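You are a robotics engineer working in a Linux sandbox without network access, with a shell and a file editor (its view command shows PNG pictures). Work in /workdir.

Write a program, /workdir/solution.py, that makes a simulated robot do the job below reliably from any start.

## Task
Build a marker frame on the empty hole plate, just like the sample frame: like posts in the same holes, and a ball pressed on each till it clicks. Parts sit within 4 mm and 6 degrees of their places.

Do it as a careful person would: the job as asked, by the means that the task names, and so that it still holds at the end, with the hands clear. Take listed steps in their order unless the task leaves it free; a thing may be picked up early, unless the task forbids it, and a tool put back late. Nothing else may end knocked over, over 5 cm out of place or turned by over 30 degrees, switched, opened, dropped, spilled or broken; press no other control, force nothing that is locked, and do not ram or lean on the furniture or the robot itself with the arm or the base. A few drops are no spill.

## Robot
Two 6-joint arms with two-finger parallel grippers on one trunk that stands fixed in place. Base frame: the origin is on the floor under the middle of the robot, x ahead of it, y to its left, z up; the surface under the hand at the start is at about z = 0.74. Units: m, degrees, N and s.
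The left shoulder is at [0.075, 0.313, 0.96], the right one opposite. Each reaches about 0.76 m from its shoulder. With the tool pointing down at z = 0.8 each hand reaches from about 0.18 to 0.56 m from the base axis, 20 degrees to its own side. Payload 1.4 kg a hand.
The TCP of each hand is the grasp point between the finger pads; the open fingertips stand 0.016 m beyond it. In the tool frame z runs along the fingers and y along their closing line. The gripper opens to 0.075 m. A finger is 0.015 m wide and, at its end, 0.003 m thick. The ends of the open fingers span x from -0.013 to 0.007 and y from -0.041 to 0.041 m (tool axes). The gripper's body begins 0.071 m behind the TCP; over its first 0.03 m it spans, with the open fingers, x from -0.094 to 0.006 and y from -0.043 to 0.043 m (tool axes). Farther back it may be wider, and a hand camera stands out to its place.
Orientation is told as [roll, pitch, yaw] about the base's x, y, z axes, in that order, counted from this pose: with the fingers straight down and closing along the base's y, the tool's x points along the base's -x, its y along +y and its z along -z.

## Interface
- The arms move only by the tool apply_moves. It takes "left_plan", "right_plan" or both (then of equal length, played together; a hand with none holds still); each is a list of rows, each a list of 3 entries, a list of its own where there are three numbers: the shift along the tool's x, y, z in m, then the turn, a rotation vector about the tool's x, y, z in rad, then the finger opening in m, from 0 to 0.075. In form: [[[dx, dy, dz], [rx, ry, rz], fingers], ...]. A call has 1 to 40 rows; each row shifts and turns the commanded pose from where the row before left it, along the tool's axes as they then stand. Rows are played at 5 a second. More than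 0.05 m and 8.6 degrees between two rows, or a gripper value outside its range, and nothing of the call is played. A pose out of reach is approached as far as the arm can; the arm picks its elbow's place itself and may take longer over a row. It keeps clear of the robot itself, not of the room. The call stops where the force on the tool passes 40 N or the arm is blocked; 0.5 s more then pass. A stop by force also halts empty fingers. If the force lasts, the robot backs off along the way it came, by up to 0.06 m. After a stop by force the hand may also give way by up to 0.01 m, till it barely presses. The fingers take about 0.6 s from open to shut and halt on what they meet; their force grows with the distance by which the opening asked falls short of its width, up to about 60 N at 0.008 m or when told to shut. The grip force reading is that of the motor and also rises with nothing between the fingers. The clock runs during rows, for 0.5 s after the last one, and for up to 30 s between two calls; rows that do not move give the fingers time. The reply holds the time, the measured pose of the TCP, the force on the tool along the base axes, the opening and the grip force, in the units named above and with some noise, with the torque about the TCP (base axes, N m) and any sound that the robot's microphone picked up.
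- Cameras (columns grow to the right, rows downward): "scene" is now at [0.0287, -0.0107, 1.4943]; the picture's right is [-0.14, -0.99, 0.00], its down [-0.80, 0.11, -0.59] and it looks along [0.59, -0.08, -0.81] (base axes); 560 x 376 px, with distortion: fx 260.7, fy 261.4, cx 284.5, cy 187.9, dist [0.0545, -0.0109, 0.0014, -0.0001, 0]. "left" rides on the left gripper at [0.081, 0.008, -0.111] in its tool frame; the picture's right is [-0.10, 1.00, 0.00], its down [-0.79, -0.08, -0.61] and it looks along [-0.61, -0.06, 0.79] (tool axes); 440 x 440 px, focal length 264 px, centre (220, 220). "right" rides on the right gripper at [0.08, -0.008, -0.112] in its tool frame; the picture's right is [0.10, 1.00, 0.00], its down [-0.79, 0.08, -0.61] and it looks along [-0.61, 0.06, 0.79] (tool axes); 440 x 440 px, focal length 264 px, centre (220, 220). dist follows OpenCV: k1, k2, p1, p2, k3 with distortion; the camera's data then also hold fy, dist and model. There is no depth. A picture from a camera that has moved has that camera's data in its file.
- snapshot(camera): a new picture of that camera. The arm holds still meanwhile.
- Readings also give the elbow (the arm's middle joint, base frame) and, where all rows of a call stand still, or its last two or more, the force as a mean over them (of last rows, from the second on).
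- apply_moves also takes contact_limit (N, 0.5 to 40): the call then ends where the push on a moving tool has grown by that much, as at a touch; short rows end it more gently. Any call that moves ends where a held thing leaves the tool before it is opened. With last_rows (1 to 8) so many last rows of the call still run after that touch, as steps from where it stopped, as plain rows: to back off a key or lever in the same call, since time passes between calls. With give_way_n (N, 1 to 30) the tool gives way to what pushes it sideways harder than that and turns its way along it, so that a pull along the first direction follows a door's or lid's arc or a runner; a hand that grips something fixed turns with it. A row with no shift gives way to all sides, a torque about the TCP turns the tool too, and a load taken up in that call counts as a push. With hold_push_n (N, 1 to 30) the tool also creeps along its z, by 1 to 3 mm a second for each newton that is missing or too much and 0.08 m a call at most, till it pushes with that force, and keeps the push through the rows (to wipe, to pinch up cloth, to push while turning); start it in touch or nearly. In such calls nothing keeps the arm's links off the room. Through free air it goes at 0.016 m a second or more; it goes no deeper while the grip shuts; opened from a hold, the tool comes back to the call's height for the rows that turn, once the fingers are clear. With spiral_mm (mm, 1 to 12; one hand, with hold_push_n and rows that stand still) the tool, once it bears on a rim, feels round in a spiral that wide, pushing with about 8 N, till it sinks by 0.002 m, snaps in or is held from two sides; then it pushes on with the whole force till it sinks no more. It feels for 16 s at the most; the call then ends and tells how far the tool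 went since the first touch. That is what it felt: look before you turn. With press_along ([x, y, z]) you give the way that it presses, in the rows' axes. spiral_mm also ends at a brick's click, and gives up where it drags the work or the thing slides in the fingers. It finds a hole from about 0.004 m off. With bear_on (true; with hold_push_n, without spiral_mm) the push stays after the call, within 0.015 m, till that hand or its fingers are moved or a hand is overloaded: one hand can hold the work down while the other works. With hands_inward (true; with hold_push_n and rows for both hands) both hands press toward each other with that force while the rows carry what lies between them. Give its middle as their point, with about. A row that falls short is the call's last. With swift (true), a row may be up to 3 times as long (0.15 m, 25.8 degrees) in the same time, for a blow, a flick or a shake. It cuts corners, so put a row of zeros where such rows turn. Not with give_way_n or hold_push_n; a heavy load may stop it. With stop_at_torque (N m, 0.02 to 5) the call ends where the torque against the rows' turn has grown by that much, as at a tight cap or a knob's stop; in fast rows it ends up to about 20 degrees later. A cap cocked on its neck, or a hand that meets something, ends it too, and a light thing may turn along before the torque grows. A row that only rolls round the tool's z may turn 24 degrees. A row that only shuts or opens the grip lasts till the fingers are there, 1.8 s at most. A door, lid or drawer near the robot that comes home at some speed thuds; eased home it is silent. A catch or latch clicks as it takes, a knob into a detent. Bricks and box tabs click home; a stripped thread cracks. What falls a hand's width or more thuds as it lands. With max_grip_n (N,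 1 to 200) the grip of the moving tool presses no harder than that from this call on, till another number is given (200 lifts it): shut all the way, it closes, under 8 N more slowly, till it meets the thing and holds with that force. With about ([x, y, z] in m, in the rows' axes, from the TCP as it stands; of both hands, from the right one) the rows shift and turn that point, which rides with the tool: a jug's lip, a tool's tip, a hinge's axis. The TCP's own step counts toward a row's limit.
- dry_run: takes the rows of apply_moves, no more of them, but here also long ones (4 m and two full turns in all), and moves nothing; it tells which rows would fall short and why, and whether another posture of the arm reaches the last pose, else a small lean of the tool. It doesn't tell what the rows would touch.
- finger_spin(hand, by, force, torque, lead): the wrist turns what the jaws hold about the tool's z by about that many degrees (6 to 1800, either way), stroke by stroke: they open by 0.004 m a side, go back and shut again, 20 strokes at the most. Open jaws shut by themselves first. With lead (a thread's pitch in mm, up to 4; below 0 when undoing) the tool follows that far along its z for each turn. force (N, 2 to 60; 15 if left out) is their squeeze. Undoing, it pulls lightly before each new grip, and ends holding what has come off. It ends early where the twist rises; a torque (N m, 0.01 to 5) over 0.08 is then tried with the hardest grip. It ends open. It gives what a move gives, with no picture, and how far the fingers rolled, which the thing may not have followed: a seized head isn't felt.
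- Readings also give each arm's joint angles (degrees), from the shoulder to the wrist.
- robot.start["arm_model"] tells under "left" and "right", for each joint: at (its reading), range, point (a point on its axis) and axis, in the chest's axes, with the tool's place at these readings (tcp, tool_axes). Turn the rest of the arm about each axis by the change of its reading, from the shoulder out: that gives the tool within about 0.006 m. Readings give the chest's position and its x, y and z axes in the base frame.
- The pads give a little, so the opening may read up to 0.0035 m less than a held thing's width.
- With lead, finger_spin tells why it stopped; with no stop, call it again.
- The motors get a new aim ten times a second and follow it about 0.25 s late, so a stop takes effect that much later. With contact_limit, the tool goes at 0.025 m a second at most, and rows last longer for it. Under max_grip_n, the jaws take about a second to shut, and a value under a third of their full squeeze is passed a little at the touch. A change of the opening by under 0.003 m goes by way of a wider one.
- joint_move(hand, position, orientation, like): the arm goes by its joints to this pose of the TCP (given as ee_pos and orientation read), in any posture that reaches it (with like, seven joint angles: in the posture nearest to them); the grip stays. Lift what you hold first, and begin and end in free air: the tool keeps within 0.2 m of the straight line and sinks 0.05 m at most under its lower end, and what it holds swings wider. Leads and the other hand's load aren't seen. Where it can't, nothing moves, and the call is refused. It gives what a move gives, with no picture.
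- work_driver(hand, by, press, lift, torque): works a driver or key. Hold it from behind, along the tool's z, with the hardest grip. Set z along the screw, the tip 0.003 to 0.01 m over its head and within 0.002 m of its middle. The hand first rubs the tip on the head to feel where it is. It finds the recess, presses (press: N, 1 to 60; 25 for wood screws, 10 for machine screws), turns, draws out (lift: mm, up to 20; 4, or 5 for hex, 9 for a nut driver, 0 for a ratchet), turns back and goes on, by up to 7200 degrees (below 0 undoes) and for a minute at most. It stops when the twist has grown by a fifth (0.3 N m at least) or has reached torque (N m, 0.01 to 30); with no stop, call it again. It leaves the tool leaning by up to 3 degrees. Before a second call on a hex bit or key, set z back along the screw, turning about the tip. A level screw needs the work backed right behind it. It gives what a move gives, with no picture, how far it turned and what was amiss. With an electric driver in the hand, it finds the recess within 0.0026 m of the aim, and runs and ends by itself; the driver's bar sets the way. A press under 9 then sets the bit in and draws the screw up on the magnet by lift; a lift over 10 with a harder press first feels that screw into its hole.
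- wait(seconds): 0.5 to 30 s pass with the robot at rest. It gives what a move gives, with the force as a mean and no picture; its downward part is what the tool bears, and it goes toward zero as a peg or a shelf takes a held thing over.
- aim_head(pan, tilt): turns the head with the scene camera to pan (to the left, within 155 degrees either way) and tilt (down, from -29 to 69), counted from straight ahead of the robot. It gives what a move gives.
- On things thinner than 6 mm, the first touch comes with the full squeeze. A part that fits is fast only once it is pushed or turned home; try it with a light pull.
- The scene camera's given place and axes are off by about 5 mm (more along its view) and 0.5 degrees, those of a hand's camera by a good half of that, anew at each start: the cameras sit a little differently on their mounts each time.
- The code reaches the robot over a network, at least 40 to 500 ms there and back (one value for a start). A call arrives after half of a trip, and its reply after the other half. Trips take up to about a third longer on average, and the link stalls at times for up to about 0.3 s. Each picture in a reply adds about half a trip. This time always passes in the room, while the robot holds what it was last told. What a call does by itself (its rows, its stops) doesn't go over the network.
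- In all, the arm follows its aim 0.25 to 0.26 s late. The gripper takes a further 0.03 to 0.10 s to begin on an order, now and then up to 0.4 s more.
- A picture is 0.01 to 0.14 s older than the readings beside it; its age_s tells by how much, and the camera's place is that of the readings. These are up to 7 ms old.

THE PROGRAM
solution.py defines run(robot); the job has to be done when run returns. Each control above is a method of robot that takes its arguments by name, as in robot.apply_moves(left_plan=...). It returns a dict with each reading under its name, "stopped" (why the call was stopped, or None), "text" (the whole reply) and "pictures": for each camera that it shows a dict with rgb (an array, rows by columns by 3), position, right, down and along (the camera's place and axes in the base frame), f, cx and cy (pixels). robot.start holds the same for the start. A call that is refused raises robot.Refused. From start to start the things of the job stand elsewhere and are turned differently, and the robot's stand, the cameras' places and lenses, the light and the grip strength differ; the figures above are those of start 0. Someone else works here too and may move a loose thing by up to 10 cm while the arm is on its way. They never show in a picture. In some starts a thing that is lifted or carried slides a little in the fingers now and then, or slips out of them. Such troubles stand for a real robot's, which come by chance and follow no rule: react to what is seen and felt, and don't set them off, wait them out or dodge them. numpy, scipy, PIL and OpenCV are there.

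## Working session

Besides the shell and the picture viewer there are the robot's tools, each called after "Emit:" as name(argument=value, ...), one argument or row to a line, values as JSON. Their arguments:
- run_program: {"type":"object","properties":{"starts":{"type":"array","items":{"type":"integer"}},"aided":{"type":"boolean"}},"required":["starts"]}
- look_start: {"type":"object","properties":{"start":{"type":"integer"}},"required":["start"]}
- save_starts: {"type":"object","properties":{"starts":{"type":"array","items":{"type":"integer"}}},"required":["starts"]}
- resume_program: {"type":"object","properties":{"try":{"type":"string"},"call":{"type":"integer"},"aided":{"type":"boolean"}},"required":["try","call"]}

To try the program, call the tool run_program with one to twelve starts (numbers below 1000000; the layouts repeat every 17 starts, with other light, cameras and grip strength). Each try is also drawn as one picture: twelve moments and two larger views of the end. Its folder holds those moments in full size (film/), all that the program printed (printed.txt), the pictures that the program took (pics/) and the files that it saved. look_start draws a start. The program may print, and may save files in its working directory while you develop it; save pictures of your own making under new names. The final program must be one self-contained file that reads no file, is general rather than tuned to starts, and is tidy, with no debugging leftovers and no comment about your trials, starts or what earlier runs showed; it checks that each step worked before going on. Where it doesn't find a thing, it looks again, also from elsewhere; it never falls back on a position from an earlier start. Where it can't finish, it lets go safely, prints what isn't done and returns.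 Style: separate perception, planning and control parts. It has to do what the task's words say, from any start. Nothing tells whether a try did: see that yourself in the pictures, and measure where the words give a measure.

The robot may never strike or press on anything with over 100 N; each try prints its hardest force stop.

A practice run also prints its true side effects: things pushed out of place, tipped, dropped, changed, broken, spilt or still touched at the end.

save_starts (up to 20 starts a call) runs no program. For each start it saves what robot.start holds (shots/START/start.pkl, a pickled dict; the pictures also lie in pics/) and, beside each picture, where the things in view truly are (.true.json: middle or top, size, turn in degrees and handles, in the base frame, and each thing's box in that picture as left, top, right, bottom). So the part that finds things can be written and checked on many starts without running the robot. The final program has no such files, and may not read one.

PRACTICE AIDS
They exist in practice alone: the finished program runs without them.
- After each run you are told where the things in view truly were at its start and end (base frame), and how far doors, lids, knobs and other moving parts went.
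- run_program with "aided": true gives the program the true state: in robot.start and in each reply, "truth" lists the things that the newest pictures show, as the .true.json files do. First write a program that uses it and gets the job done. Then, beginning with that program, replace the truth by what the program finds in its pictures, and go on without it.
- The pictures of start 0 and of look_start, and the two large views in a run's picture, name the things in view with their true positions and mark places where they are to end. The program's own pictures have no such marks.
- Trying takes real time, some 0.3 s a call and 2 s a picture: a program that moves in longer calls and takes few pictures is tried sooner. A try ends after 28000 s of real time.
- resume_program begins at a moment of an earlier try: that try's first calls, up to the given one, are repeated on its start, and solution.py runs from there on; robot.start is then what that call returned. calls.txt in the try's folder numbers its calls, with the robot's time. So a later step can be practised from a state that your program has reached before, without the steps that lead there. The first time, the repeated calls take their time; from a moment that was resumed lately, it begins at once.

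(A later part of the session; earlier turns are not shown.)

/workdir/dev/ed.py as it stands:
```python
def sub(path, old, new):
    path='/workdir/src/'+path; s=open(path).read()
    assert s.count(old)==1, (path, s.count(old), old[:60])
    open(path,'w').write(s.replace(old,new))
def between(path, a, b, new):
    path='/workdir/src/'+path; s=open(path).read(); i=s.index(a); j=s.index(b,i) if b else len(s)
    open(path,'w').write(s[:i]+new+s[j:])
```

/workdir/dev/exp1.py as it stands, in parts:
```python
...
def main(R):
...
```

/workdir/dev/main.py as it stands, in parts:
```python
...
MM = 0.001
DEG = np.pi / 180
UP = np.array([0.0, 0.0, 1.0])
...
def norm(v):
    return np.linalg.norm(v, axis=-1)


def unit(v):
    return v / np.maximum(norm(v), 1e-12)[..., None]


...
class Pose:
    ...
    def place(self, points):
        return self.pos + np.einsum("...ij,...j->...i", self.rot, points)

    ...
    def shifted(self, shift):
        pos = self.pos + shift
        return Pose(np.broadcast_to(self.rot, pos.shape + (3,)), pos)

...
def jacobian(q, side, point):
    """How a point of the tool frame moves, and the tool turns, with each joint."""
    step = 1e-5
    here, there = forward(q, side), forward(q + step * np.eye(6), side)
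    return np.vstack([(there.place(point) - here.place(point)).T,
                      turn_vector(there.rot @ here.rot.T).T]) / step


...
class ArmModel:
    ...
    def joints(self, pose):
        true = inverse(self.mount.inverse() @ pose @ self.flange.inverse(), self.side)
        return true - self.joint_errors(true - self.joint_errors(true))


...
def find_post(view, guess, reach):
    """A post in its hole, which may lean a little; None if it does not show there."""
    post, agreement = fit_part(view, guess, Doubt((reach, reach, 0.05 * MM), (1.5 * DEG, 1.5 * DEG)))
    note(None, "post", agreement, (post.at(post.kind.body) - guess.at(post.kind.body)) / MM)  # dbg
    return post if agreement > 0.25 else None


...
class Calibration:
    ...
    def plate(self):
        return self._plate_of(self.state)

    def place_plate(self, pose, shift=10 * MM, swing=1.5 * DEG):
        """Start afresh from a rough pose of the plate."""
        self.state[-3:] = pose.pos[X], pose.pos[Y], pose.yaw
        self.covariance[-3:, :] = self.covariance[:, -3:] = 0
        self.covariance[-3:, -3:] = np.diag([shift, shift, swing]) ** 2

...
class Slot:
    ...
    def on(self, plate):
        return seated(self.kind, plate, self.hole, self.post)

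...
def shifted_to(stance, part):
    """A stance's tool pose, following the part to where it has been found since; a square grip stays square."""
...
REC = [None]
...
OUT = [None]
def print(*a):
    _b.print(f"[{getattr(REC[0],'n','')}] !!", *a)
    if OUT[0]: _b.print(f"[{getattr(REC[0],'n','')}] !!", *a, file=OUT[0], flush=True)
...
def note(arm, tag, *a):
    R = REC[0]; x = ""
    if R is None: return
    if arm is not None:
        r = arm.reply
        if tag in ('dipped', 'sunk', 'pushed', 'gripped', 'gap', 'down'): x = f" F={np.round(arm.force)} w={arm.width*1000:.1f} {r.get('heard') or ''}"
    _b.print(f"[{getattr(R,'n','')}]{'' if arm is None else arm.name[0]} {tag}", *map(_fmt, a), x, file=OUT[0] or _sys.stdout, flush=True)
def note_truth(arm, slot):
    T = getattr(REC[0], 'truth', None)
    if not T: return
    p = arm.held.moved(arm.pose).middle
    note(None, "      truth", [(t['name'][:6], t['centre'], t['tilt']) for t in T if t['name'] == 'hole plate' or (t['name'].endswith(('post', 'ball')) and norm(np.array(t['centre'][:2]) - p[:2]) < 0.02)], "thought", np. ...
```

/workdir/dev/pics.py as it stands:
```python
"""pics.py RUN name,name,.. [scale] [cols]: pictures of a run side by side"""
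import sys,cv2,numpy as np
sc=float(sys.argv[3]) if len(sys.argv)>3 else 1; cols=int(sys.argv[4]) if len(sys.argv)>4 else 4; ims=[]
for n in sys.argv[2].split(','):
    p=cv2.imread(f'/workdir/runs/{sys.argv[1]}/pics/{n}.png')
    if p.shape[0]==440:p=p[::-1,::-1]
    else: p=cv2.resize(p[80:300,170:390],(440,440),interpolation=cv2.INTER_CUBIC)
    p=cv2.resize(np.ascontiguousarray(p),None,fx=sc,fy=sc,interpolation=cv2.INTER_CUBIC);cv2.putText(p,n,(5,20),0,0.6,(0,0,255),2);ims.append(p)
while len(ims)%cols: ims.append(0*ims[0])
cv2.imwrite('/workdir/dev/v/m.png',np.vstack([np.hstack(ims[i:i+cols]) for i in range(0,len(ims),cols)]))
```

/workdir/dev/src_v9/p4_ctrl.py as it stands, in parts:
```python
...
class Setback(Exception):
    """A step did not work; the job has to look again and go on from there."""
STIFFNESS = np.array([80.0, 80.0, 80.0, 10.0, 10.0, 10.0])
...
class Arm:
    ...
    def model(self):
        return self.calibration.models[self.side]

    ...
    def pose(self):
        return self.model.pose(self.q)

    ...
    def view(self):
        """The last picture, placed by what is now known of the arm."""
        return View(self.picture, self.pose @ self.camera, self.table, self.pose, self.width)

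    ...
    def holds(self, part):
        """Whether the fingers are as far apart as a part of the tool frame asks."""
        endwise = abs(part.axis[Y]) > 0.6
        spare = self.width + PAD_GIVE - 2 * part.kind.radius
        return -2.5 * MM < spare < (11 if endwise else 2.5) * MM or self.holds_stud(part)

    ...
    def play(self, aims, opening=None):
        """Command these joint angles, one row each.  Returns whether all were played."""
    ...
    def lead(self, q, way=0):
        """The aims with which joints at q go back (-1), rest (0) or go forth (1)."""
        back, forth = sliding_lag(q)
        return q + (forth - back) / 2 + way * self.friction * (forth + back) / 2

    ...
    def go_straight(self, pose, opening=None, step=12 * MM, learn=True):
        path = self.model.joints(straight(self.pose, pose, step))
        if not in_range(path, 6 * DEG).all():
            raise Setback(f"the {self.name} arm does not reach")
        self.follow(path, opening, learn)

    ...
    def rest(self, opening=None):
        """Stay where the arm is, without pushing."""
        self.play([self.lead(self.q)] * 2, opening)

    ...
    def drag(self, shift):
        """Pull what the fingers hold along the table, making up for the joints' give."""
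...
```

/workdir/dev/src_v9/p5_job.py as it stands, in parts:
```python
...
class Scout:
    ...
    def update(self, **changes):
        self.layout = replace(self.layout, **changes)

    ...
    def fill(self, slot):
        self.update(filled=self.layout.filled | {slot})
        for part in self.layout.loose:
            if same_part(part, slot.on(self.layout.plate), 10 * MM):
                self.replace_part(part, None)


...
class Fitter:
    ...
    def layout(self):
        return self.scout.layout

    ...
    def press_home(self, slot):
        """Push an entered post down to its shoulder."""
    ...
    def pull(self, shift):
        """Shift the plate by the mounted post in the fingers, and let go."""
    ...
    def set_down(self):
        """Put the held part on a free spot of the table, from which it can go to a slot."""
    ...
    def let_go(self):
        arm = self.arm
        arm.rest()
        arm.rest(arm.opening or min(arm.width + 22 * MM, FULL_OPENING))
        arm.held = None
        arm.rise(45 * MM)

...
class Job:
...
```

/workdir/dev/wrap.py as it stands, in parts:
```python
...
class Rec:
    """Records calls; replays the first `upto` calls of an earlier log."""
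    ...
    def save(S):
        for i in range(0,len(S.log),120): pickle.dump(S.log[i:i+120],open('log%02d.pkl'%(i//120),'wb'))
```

View /workdir/runs/044_start1126/film.png

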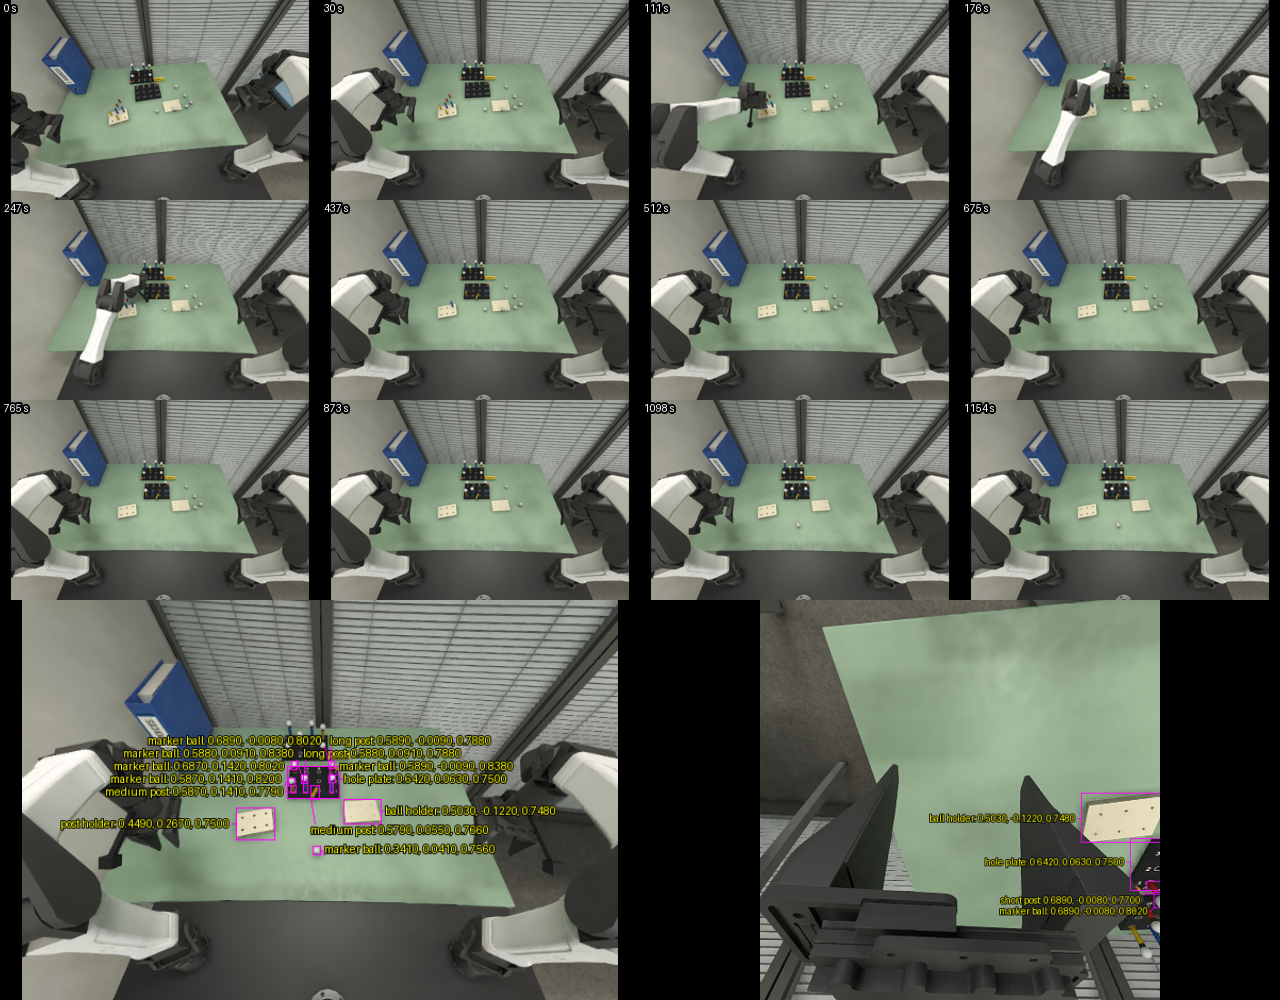

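```bash
cd /workdir && python3 dev/pics.py 044_start1126 079_left,084_left,087_left,091_left,115_scene,118_left,144_scene,146_left,158_scene,160_left,163_left,168_left 0.85 4; sed -n 80,160p runs/044_start1126/calls.txt | tr '\n' ';'
```

```text
80 143.2 s apply_moves;81 144.2 s apply_moves;82 145.2 s apply_moves;83 146.1 s apply_moves;84 147.1 s apply_moves;85 148.1 s apply_moves;86 149.1 s apply_moves;87 150.1 s apply_moves;88 151.1 s apply_moves;89 152.2 s apply_moves;90 153.6 s apply_moves;91 154.8 s apply_moves;92 155.8 s apply_moves;93 157.8 s apply_moves;94 164.6 s apply_moves;95 165.5 s joint_move;96 165.6 s snapshot;97 175.8 s apply_moves;98 175.9 s snapshot;99 177.8 s apply_moves;100 179.0 s apply_moves;101 180.2 s apply_moves;102 181.2 s apply_moves;103 182.2 s apply_moves;104 183.2 s apply_moves;105 184.1 s apply_moves;106 185.1 s apply_moves;107 186.1 s apply_moves;108 187.1 s apply_moves;109 188.1 s apply_moves;110 189.1 s apply_moves;111 190.0 s apply_moves;112 191.0 s apply_moves;113 192.0 s apply_moves;114 193.2 s apply_moves;115 194.6 s apply_moves;116 195.8 s apply_moves;117 196.7 s apply_moves;118 198.7 s apply_moves;119 205.5 s apply_moves;120 206.3 s joint_move;121 206.4 s snapshot;122 216.6 s apply_moves;123 216.6 s snapshot;124 218.6 s apply_moves;125 219.5 s apply_moves;126 220.5 s apply_moves;127 221.9 s apply_moves;128 223.9 s apply_moves;129 231.1 s apply_moves;130 231.9 s joint_move;131 233.5 s apply_moves;132 234.2 s joint_move;133 234.3 s snapshot;134 244.2 s apply_moves;135 244.2 s snapshot;136 247.0 s apply_moves;137 247.1 s snapshot;138 248.3 s apply_moves;139 249.9 s apply_moves;140 251.5 s apply_moves;141 253.1 s apply_moves;142 253.2 s snapshot;143 254.4 s apply_moves;144 256.4 s apply_moves;145 264.4 s apply_moves;146 264.4 s snapshot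;147 266.3 s apply_moves;148 266.4 s snapshot;149 267.7 s apply_moves;150 268.9 s apply_moves;151 269.0 s snapshot;152 270.3 s apply_moves;153 270.4 s snapshot;154 272.6 s apply_moves;155 272.7 s snapshot;156 274.4 s apply_moves;157 274.5 s snapshot;158 276.4 s apply_moves;159 278.0 s apply_moves;160 279.1 s apply_moves;
```

View /workdir/dev/v/m.png

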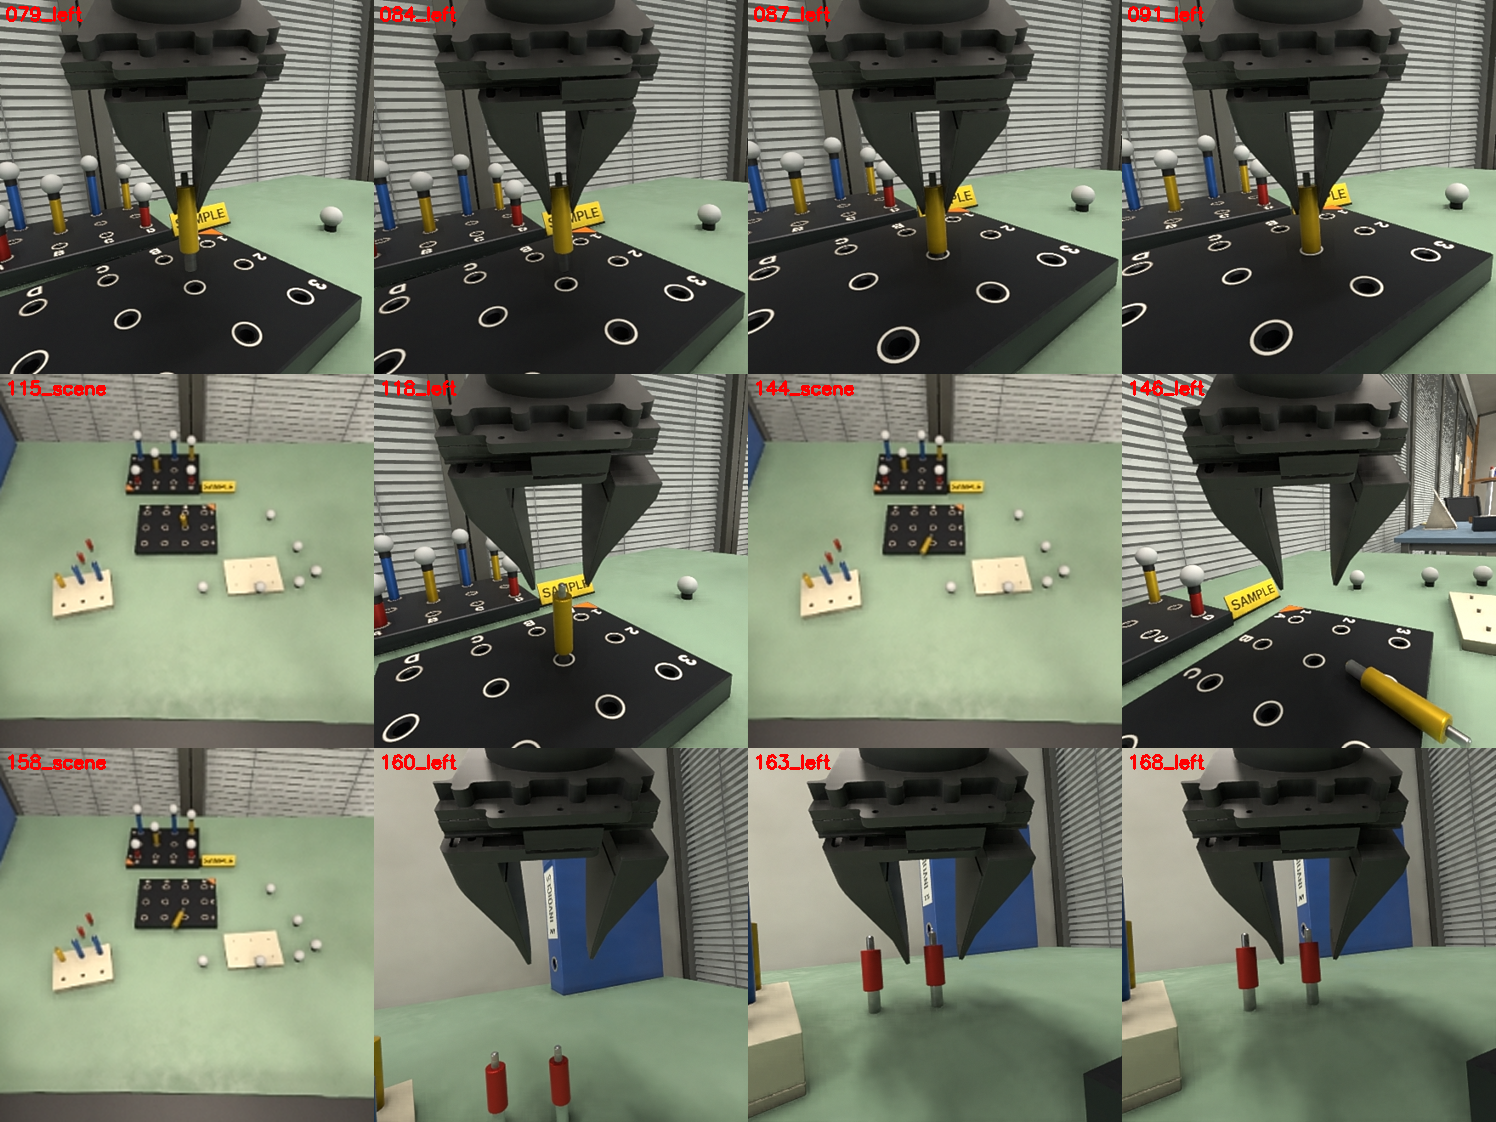

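```bash
cd /workdir && grep -n "def drag" -A16 src/p4_ctrl.py; grep -n "def pull" -A22 src/p5_job.py | head -70; ls -d runs/042_* | tr '\n' ' '; grep -l "drag" runs/*/notes.txt | tr '\n' ' '; cat dev/n.sh
```

```text
228:    def drag(self, shift):
229-        """Pull what the fingers hold along the table, making up for the joints' give."""
230-        most = np.array([5, 3, 3, 14, 10, 5]) * DEG
231-        end = self.pose.shifted(shift - 1 * MM * UP)
232-        aim = self.lead(self.q)
233-        for goal in [*self.model.joints(straight(self.pose, end, 4 * MM)), self.model.joints(end)]:
234-            aim = goal + np.clip(aim - self.q, -most, most) - 0.3 * (goal - self.q)
235-            self.play([aim, aim])
236-            note(self, "drag", (self.pose.pos - end.pos) / MM, (aim - self.q) / DEG, self.force)  # dbg
237-        self.rest()
238-
239-
485:    def pull(self, shift):
486-        """Shift the plate by the mounted post in the fingers, and let go."""
487-        arm, scout = self.arm, self.scout
488-        tip, arm.held = arm.held.tip, None
489-        arm.drag(shift)
490-        scout.calibration.place_plate(self.layout.plate.shifted(shift), 5 * MM, 5 * DEG)
491-        scout.update(plate=scout.calibration.plate)
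492-        arm.push(tip, -4 * UP)
493-        self.let_go()
494-
495-    def set_down(self):
496-        """Put the held part on a free spot of the table, from which it can go to a slot."""
497-        arm = self.arm
498-        stance = choose_spot(self.scout.calibration.models, arm.side, arm.held, self.layout, arm.errand)
499-        if stance is None:
500-            raise Setback(f"there is no spot for the {arm.held.kind.name}")
501-        part = arm.held.moved(stance.tool)
502-        note(arm, "SET DOWN", part, stance.cost)  # dbg
503-        arm.travel(stance.tool.shifted(20 * MM * UP), self.layout.blocks())
504-        arm.look()
505-        self.measure_held()
506-        for depth in np.arange(4, 20, 5) * MM:
507-            goal = nearest_pose(arm.held, part, arm.pose).shifted(-depth * UP)
--
607:    def pull_plate(self, fitter, move, shift):
608-        """Pull the plate nearer by the post just mounted.
609-
610-        Fingers and joints give way, so further pulls make up for what the first falls short.
611-        """
612-        scout, way = self.scout, unit(shift)
613-        goal, length, self.pulled = scout.layout.plate.pos + shift, norm(shift), True
614-        for earlier in range(3):
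615-            if earlier:
616-                fitter.take_hold(move)
617-            fitter.pull(length * way)
618-            expected = scout.layout.plate.pos
619-            scout.park(fitter.arm)
620-            scout.follow_plate()
621-            left, short = (np.array([goal, expected]) - scout.layout.plate.pos) @ way
622-            note(None, "PULLED", length / MM, left / MM, short / MM)  # dbg
623-            if not 8 * MM < left < LONGEST_PULL + 3 * MM:
624-                return
625-            length = left + np.clip(0.7 * short, 0, 12 * MM)
626-
627-    def carry_out(self, move, pull):
628-        scout = self.scout
629-        fitter = Fitter(scout.arms[move.side], scout)
runs/042_start1004 runs/042_start1007 runs/042_start1010 runs/042_start1015 runs/042_start1016 runs/042_start1017 runs/042_start1018 runs/042_start1019 runs/042_start1023 runs/042_start1024 runs/042_start1027 runs/042_start1044 runs/018_start4/notes.txt runs/021_start21/notes.txt runs/026_start55/notes.txt runs/027_start72/notes.txt runs/028_start106/notes.txt runs/030_start123/notes.txt runs/038_start599/notes.txt runs/039_start599/notes.txt runs/039_start616/notes.txt runs/039_start633/notes.txt runs/039_start650/notes.txt runs/040_start650/notes.txt runs/040_start667/notes.txt runs/040_start684/notes.txt runs/042_start1007/notes.txt runs/042_start1024/notes.txt #!/bin/bash
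# n.sh RUN from to [exclude-regex]
awk -v a=$2 -v b=$3 '{n=substr($1,2)+0; if(n>=a&&n<=b)print}' /workdir/runs/$1/notes.txt | grep -Ev "holder|${4:-survey}" | cut -c1-${W:-150}
```

```bash
cd /workdir && python3 dev/pics.py 044_start1126 091_left,118_left,146_left 1.3 3; cat runs/044_start1126/pics/118_left.json | head -40
```

```text
{"position": [0.5113, 0.1058, 0.867], "right": [0.4925, 0.8689, 0.0507], "down": [0.0869, -0.107, 0.9905], "along": [0.8661, -0.4833, -0.1282], "f": 264.1, "cx": 220.0, "cy": 220.0, "age_s": 0.017}
```

View /workdir/dev/v/m.png

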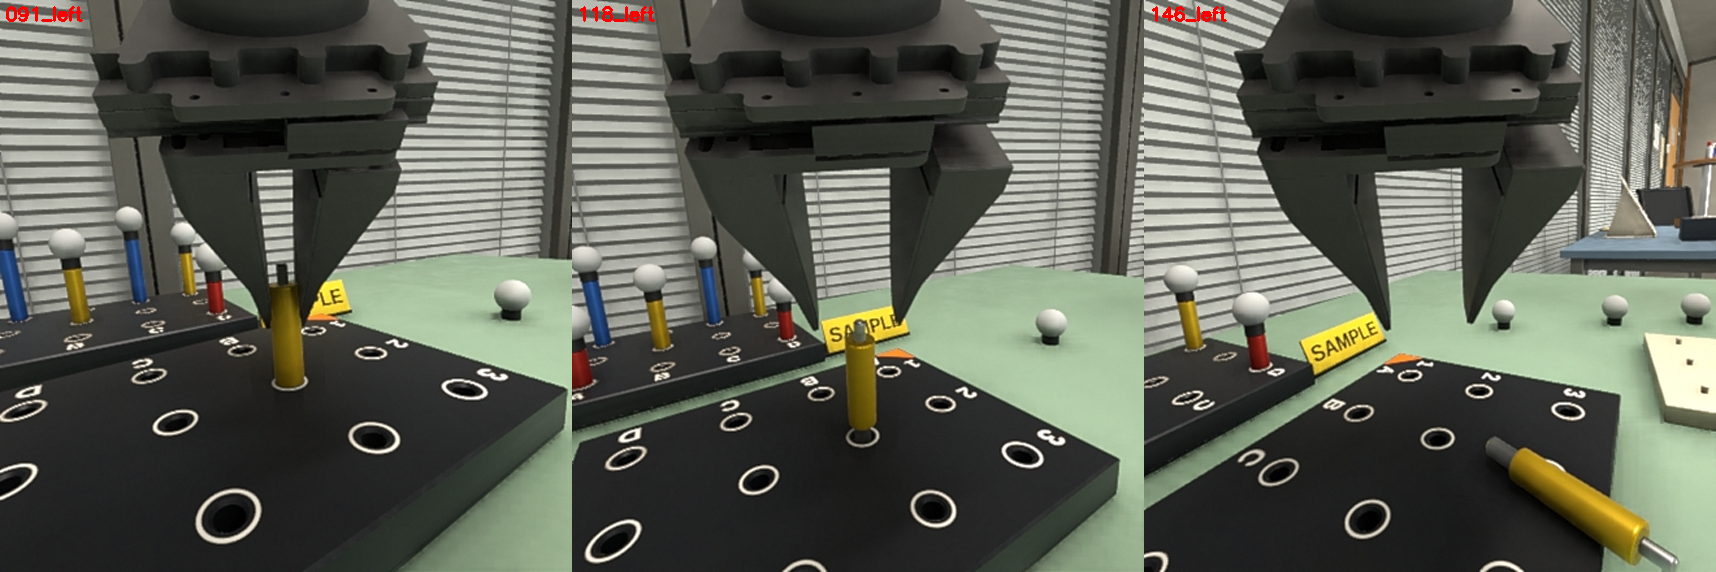

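```bash
cd /workdir && for r in 042_start1007 042_start1024 040_start667; do echo == $r; grep -nE "drag|PULL" runs/$r/notes.txt | cut -c1-170; done; cat dev/stub_main.py; grep -n "def note" -B3 -A25 src/*.py | head -90
```

```text
== 042_start1007
72:[80]l drag [42.15 -0.94  1.07] [ 0.04 -1.2   1.61 -0.81  0.05  0.02] [ 3.2 -1.   2.2] 
73:[81]l drag [40.74 -0.54  1.21] [ 0.19 -1.24  1.16  0.84  0.15  0.15] [ 4.5 -1.4  1.6] 
74:[82]l drag [39.66 -0.81  1.23] [ 0.41 -1.67  1.31  2.57  0.39  0.34] [ 4.9 -2.5  0.4] 
75:[83]l drag [38.62 -0.84  1.8 ] [ 0.67 -2.14  1.42  4.89  0.46  0.6 ] [ 8.9 -2.6 -1.7] 
76:[84]l drag [36.6  -1.22  2.37] [ 0.78 -2.73  1.76  7.27 -0.03  0.9 ] [ 9.  -3.1 -2.8] 
77:[85]l drag [30.86  0.02  5.46] [ 0.99 -2.67  1.86  8.68 -0.21  1.28] [10.4 -3.5 -3.3] 
78:[86]l drag [24.49  0.99  7.68] [ 1.11 -2.14  1.51  9.79 -0.65  1.7 ] [10.7 -2.5 -3.1] 
79:[87]l drag [21.47  0.82  8.63] [ 1.3  -2.06  2.18 10.24 -1.01  1.77] [10.9 -2.2 -2.4] 
80:[88]l drag [16.9   1.29  9.66] [ 1.46 -1.72  2.64 10.48 -1.52  1.87] [11.2 -2.  -1.9] 
81:[89]l drag [13.29  1.25 10.05] [ 1.62 -1.42  3.18 10.75 -2.02  1.94] [12.  -1.5 -0.3] 
82:[90]l drag [10.36  1.34 10.08] [ 1.85 -1.    3.06 11.82 -2.44  2.07] [11.9 -2.7  0. ] 
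83:[91]l drag [8.69 1.27 9.73] [ 2.01 -0.51  2.87 12.94 -2.96  2.11] [12.4 -1.7 -0.4] 
86:[99] PULLED 42.00 20.25 20.25 
92:[104]l drag [32.2  -0.78  1.3 ] [ 0.04 -0.85  1.   -0.6   0.05  0.07] [ 1.6 -0.4  0.4] 
93:[105]l drag [31.34 -1.31  1.18] [ 0.12 -1.39  1.74 -0.09  0.12  0.22] [ 3.4 -1.6  2.5] 
94:[106]l drag [30.25 -1.24  1.56] [ 0.32 -1.8   1.94  1.48  0.34  0.4 ] [ 3.8 -1.7 -0.2] 
95:[107]l drag [29.16 -1.29  1.9 ] [ 0.57 -2.16  1.75  4.09  0.48  0.66] [ 7.  -2.7 -0.4] 
96:[108]l drag [26.72 -1.35  2.89] [ 0.72 -2.43  1.5   6.81  0.24  0.93] [ 9.8 -3.2 -0.5] 
97:[109]l drag [23.34 -0.86  4.98] [ 0.94 -2.63  1.78  8.57  0.08  1.22] [ 9.6 -2.5 -3. ] 
98:[110]l drag [17.29 -0.17  7.78] [ 1.02 -2.26  1.82  9.55 -0.46  1.23] [10.  -3.2 -4.2] 
99:[111]l drag [11.95  0.17  9.43] [ 1.06 -1.67  1.72 10.3  -1.02  1.31] [ 8.9 -2.1 -2.7] 
100:[112]l drag [11.13 -0.02  9.38] [ 1.23 -1.81  2.94 10.45 -1.52  1.49] [11.3 -1.9 -1.5] 
101:[113]l drag [7.32 0.35 9.61] [ 1.28 -1.17  2.7  11.29 -2.02  1.58] [12.5 -2.4 -1. ] 
104:[121] PULLED 32.25 4.25 17.01 
== 042_start1024
78:[83]l drag [42.29 -0.4   1.3 ] [ 0.09 -1.18  1.61 -0.82  0.07  0.09] [ 3.7 -0.9  1.6] 
79:[84]l drag [41.22  0.05  0.94] [ 0.3  -1.35  1.36  0.72  0.24  0.27] [ 4.  -2.1  2. ] 
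80:[85]l drag [39.84 -0.17  1.08] [ 0.56 -1.63  1.15  2.78  0.47  0.46] [ 6.2 -1.9  0.1] 
81:[86]l drag [38.98 -0.52  1.4 ] [ 0.81 -2.32  1.68  4.77  0.48  0.72] [ 7.9 -2.8 -0.1] 
82:[87]l drag [36.85 -0.87  2.33] [ 0.94 -2.8   1.78  7.42 -0.05  1.03] [11.6 -3.6 -3.5] 
83:[88]l drag [29.69  0.06  5.56] [ 1.03 -2.49  1.43  8.94 -0.48  1.39] [10.8 -2.9 -3.3] 
84:[89]l drag [26.33  0.24  6.71] [ 1.19 -2.7   2.33  9.53 -0.86  1.69] [10.7 -3.5 -2. ] 
85:[90]l drag [20.33  1.22  8.79] [ 1.32 -2.3   2.63  9.77 -1.45  1.52] [11.6 -2.5 -2.1] 
86:[91]l drag [15.87  1.44  9.67] [ 1.48 -1.78  2.69 10.26 -1.87  1.53] [11.7 -2.8 -1.4] 
87:[92]l drag [13.64  1.61  9.57] [ 1.72 -1.54  3.13 10.86 -2.26  1.67] [ 9.4 -0.3 -1.9] 
88:[93]l drag [11.18  1.41  9.59] [ 1.98 -1.41  3.62 11.53 -2.61  1.88] [12.4 -1.9 -0.9] 
89:[94]l drag [8.93 1.04 9.6 ] [ 2.13 -1.03  3.17 12.33 -3.1   2.  ] [12.6 -2.8  0.4] 
92:[102] PULLED 42.00 19.14 19.14 
98:[107]l drag [31.35 -0.47  1.08] [ 0.09 -0.9   1.01 -0.48  0.05  0.05] [ 3.4 -0.3  3.3] 
99:[108]l drag [29.77 -1.41  1.29] [ 0.14 -1.2   1.14  0.72  0.11  0.23] [ 2.  -1.   1.6] 
100:[109]l drag [28.23 -1.95  1.35] [ 0.26 -1.51  0.97  2.82  0.29  0.5 ] [ 5.  -1.3 -0.1] 
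101:[110]l drag [27.5  -2.26  1.68] [ 0.47 -2.32  1.87  4.39  0.48  0.78] [ 7.3 -3.2  0. ] 
102:[111]l drag [25.33 -1.62  2.7 ] [ 0.74 -2.75  1.89  7.07  0.54  1.11] [ 9.6 -3.2  0. ] 
103:[112]l drag [19.82 -1.05  5.67] [ 0.79 -2.72  2.02  8.63 -0.06  1.29] [10.3 -3.2 -2.8] 
104:[113]l drag [13.54  0.14  8.2 ] [ 0.94 -2.26  2.01  9.47 -0.42  1.18] [10.6 -2.8 -3.4] 
105:[114]l drag [8.54 0.59 9.45] [ 0.97 -1.66  1.88 10.27 -1.15  1.28] [10.5 -2.5 -2.8] 
106:[115]l drag [8.2  0.46 9.25] [ 1.1  -1.37  2.22 10.92 -1.63  1.39] [10.7 -3.2 -1.1] 
109:[123] PULLED 31.14 4.41 15.97 
== 040_start667
85:[87]l drag [36.5  20.61  1.1 ] [ 0.19 -0.88  0.99 -0.56  0.12  0.13] [ 1.1 -0.8  0.9] 
86:[88]l drag [35.87 20.29  0.98] [ 0.54 -1.2   1.33  0.04  0.28  0.38] [ 3.6 -2.   1.9] 
87:[89]l drag [34.1  19.43  1.06] [ 0.8  -1.12  0.62  1.81 -0.16  0.77] [ 4.5 -0.3  0.5] 
88:[90]l drag [33.67 18.41  1.27] [ 1.12 -1.88  1.74  2.39 -0.87  1.31] [ 6.4 -0.9  0.1] 
89:[91]l drag [32.51 17.67  1.62] [ 1.52 -2.36  2.1   3.94 -1.77  1.79] [ 8.3 -1.2 -1.5] 
90:[92]l drag [31.22 17.4   1.74] [ 2.14 -2.35  1.08  7.2  -2.52  2.04] [10.4 -1.  -2.2] 
91:[93]l drag [28.12 15.95  2.97] [ 2.62 -2.71  1.44  8.76 -3.7   2.58] [11.1  0.7 -2.8] 
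92:[94]l drag [19.57 14.15  5.8 ] [ 2.95 -2.08  0.89  9.44 -4.7   2.84] [10.3  0.5 -1.9] 
93:[95]l drag [16.54 12.66  6.77] [ 3.41 -1.89  1.29  9.57 -5.61  3.31] [11.9  0.7 -2.2] 
94:[96]l drag [11.19 10.23  7.75] [ 3.71 -1.24  1.02  9.83 -6.61  3.7 ] [10.9  1.6 -1.3] 
95:[97]l drag [8.61 8.21 7.82] [ 4.07 -0.99  1.52  9.63 -7.58  4.16] [12.5  2.9 -0.4] 
96:[98]l drag [6.84 7.13 8.04] [ 4.35 -0.55  1.73  9.49 -8.61  4.36] [11.4  2.3  1.1] 
97:[99]l drag [6.26 6.39 7.17] [ 4.61 -0.24  1.97  9.46 -9.6   4.54] [12.1  5.4  1.8] 
99:[100]l drag [ 9.39 12.07  8.13] [  5.3    0.29   1.87   9.86 -11.28   4.96] [-0.8 -0.7 -0.3] 
101:[102]l drag [ 7.84 10.34  7.31] [  5.62   0.7    1.9    9.95 -12.96   5.14] [-0.4 -0.2 -0.4] 
import sys,shutil,importlib.util; sys.path.insert(0,'/workdir/dev')
import wrap
def run(robot):
    shutil.copy('/workdir/dev/main.py','main_used.py')
    import main
    R=main.REC[0]=wrap.Rec(robot); main.OUT[0]=open('notes.txt','w')
    try: main.run(R)
    finally: R.save()
src/p5_job.py-90-        parts = find_loose_parts(view, layout.support, layout.mounted(), layout.plates, layout.clutter)
src/p5_job.py-91-        return [part for part in parts if layout.on_table(part)]
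src/p5_job.py-92-
src/p5_job.py:93:    def note_loose(self, parts):
src/p5_job.py-94-        """Keep these as the loose parts; of two at one place, the first."""
src/p5_job.py-95-        kept = []
src/p5_job.py-96-        for part in parts:
src/p5_job.py-97-            if not any(same_part(part, other, 16 * MM) for other in kept):
src/p5_job.py-98-                kept.append(part)
src/p5_job.py-99-        self.update(loose=tuple(kept))
src/p5_job.py-100-
src/p5_job.py-101-    def replace_part(self, old, new):
src/p5_job.py-102-        """Forget a loose part, or learn of one, or both."""
src/p5_job.py-103-        self.studied = [part for part in (new, *self.studied) if part is not None and part is not old]
src/p5_job.py-104-        self.note_loose(self.studied + [part for part in self.layout.loose if part is not old])
src/p5_job.py-105-
src/p5_job.py-106-    def find_camera(self, arm):
src/p5_job.py-107-        """Find how the hand's camera sits on its mount, from where it sees the fingertips."""
src/p5_job.py-108-        shifts = []
src/p5_job.py-109-        for yaw in (0, -20, -35, 15, -50):
src/p5_job.py-110-            pose = Pose(tool_rotation(0.0, arm.side * yaw * DEG), np.array([0.3, 0.38 * arm.side, 0.9]))
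src/p5_job.py-111-            arm.travel(pose, self.layout.blocks(), FULL_OPENING)
src/p5_job.py-112-            arm.look()
src/p5_job.py-113-            arm.table = table_colour(arm.picture["rgb"])
src/p5_job.py-114-            shift = camera_shift(arm.view())
src/p5_job.py-115-            note(arm, "shift", None if shift is None else shift / MM)  # dbg
src/p5_job.py-116-            if shift is not None:
src/p5_job.py-117-                if any(norm(shift - other) < 1 * MM for other in shifts):
src/p5_job.py-118-                    shifts = [shift]
```

```bash
cd /workdir && sed -n 440,494p src/p5_job.py; sed -n 545,562p src/p5_job.py; sed -n 625,650p src/p5_job.py; cat dev/build.sh; cat dev/ed.py
```

```text
            note(arm, "pushed", force, (arm.pose.place(arm.held.tip) - home) / MM)  # dbg
            arm.rest()
            offset = self.offset(slot)
            if offset[Z] < 2.5 * MM:
                return True
        self.learn_length(slot, offset)
        return False

    def reach(self, move):
        """The stance at the move's slot."""
        stance = mount_stance(self.arm.model, move.stance.grip, move.slot, self.layout)
        if stance.cost >= IMPOSSIBLE:
            raise Setback(f"the {move.slot} is out of reach with this grip")
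        return stance

    def mount(self, move):
        """Put the held part in its slot, and keep hold of it."""
        arm, slot = self.arm, move.slot
        arm.clicked = False
        goal = nearest_pose(arm.held, slot.on(self.layout.plate), self.reach(move).tool)
        arm.travel(goal.shifted((slot.kind.stroke + 24 * MM) * UP), self.layout.blocks())
        finish = self.click_home if slot.kind is BALL else self.press_home
        for beyond in AIMS_BEYOND:
            entered = self.enter(slot, beyond)
            if entered and finish(slot):
                note_truth(arm, slot)  # dbg
                arm.rest()
                return
            arm.rest()
            arm.rise(slot.kind.stroke + 8 * MM if entered else 12 * MM, 6 * MM)
        raise Setback(f"the {slot} does not go on")

    def take_hold(self, move):
        """Grip the post again that this move has mounted."""
        arm = self.arm
        stance = self.reach(move)
        arm.travel(stance.tool.shifted(40 * MM * UP), self.layout.blocks(), pick_opening(stance.grip))
        plate = self.scout.sight_plate(arm, 3)
        if plate is None:
            raise Setback("the plate is not where it was")
        goal = shifted_to(stance, move.slot.on(plate))
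        arm.go_straight(goal.shifted(1 * MM * UP))
        arm.steer(PAD, goal.place(PAD), UPRIGHT_HEIGHTS, GRIP_TOLERANCE)
        self.grasp(move.slot.on(plate))

    def pull(self, shift):
        """Shift the plate by the mounted post in the fingers, and let go."""
        arm, scout = self.arm, self.scout
        tip, arm.held = arm.held.tip, None
        arm.drag(shift)
        scout.calibration.place_plate(self.layout.plate.shifted(shift), 5 * MM, 5 * DEG)
        scout.update(plate=scout.calibration.plate)
        arm.push(tip, -4 * UP)
        self.let_go()

MOST_MOVES = 50
MOST_CLEARINGS = 5
MOST_TROUBLES = 6    # in a row, before the arms are calibrated anew
DOUBTFUL_COST = 65


class Job:
    def __init__(self, robot):
        self.scout = Scout(robot)
        self.failures = (Setback, robot.Refused, ValueError)    # the last if a fit breaks down
        self.troubles = []
        self.forgiven = 0        # how many of the troubles came before the last part went on
        self.searched = False    # the hands have searched the table since the last part went on
        self.doubtful = False    # a failed step may have changed the frame
        self.pulled = False      # the plate has been pulled nearer
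        self.clearings = 0       # moves that were only to make room

    def next_move(self):
            length = left + np.clip(0.7 * short, 0, 12 * MM)

    def carry_out(self, move, pull):
        scout = self.scout
        fitter = Fitter(scout.arms[move.side], scout)
        taken = False
        try:
            taken = fitter.pick(move)
        finally:
            if not taken:
                self.troubles.append(Trouble(move.part.origin, move.side, move.stance.grip))
        if taken and move.direct and self.deliver(fitter, move):
            scout.fill(move.slot)
            self.searched, self.forgiven = False, len(self.troubles)
            if pull is None:
                fitter.let_go()
            else:
                self.pull_plate(fitter, move, pull)
        fitter.put_away()
        scout.park(fitter.arm)

    def free_hands(self):
        """Put down whatever is held, and take both hands away from the table."""
        for arm in self.scout.arms.values():
            fitter = Fitter(arm, self.scout)
            for step in (fitter.back_off, fitter.put_away, partial(self.scout.park, arm)):
#!/bin/bash
cd /workdir; export LC_ALL=C; cat src/p*.py dev/dbg.py > dev/main.py
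def sub(path, old, new):
    path='/workdir/src/'+path; s=open(path).read()
    assert s.count(old)==1, (path, s.count(old), old[:60])
    open(path,'w').write(s.replace(old,new))
def between(path, a, b, new):
    path='/workdir/src/'+path; s=open(path).read(); i=s.index(a); j=s.index(b,i) if b else len(s)
    open(path,'w').write(s[:i]+new+s[j:])
```

```bash
cd /workdir && cat > dev/e50.py <<'E'
import sys; sys.path.insert(0,'/workdir/dev')
from ed import *
between('p4_ctrl.py','    def drag(self, shift):',None,'''    def drag(self, point, shift):
        """Pull a point of the tool along the table, with a force that grows till it follows and stays down."""
        start, way = self.pose, unit(shift)
        force, gone = 6 * way - 2 * UP, 0.0
        while gone < norm(shift) - 3 * MM and norm(force) < 22:
            goal = self.model.joints(start.shifted((gone + 4 * MM) * way))
            give = jacobian(self.q, self.side, point)[:3].T @ force / STIFFNESS
            if not self.play([self.lead(goal, np.sign(goal - self.q)) + give] * 2):
                break
            moved = self.pose.place(point) - start.place(point)
            note(self, "drag", moved / MM, force, self.force)  # dbg
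            force = force + way * (moved @ way < gone + 2 * MM) - UP * (moved[Z] > 1.5 * MM)
            gone = moved @ way
        self.rest()


''')
sub('p5_job.py','''        goal = shifted_to(stance, move.slot.on(plate))
        arm.go_straight(goal.shifted(1 * MM * UP))
''','''        if find_post(arm.view(), move.slot.on(plate), 1 * MM) is None:
            raise Setback(f"the {move.slot} does not show")
        goal = shifted_to(stance, move.slot.on(plate))
        arm.go_straight(goal.shifted(1 * MM * UP))
''')
between('p5_job.py','    def pull(self, shift):','    def set_down(self):','''    def pull(self, slot, shift):
        """Shift the plate by the mounted post in the fingers, see that the post is home again, and let go."""
        arm, scout = self.arm, self.scout
        scout.update(filled=self.layout.filled - {slot})
        arm.drag(arm.held.tip, shift)
        scout.calibration.place_plate(self.layout.plate.shifted(shift), 5 * MM, 5 * DEG)
        scout.update(plate=scout.calibration.plate)
        if not arm.holds(arm.held) or not self.press_home(slot):
            raise Setback(f"the {slot} has not stayed in place")
        note_truth(arm, slot)  # dbg
        scout.fill(slot)
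        self.let_go()

''')
sub('p5_job.py','fitter.pull(length * way)','fitter.pull(move.slot, length * way)')
sub('p5_job.py','''        goal, length, self.pulled = scout.layout.plate.pos + shift, norm(shift), True
''','''        goal, length = scout.layout.plate.pos + shift, norm(shift)
        self.pulled = self.doubtful = True
''')
sub('p5_job.py','# a failed step may have changed the frame','# a pull or a failed step may have changed the frame')
E
tail -n +226 src/p4_ctrl.py | cat -A | tail -5; head -5 src/p5_job.py; python3 dev/e50.py && bash dev/build.sh && python3 dev/undef.py | grep -v "unused local"; cat > dev/stub_pull.py <<'E'
import sys,shutil,importlib.util; sys.path.insert(0,'/workdir/dev')
import wrap
class Enough(BaseException): pass
def run(robot):
    shutil.copy('/workdir/dev/main.py','main_used.py')
    import main
    R=main.REC[0]=wrap.Rec(robot); main.OUT[0]=open('notes.txt','w')
    old=main.Job.next_move
    def nm(self):
        if self.pulled:
            print('filled',list(map(str,self.scout.layout.filled))); raise Enough()
        return old(self)
    main.Job.next_move=nm
    try: main.run(R)
    except Enough: pass
    finally: R.save()
E
cp dev/stub_pull.py solution.py
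```

```text
            self.play([aim, aim])$
            note(self, "drag", (self.pose.pos - end.pos) / MM, (aim - self.q) / DEG, self.force)  # dbg$
        self.rest()$
$
$
# =============================================================================
# The job: keeping track of the table
# =============================================================================

HEAD_AIMS = ((0, 55), (15, 60), (-15, 60), (0, 45))
```

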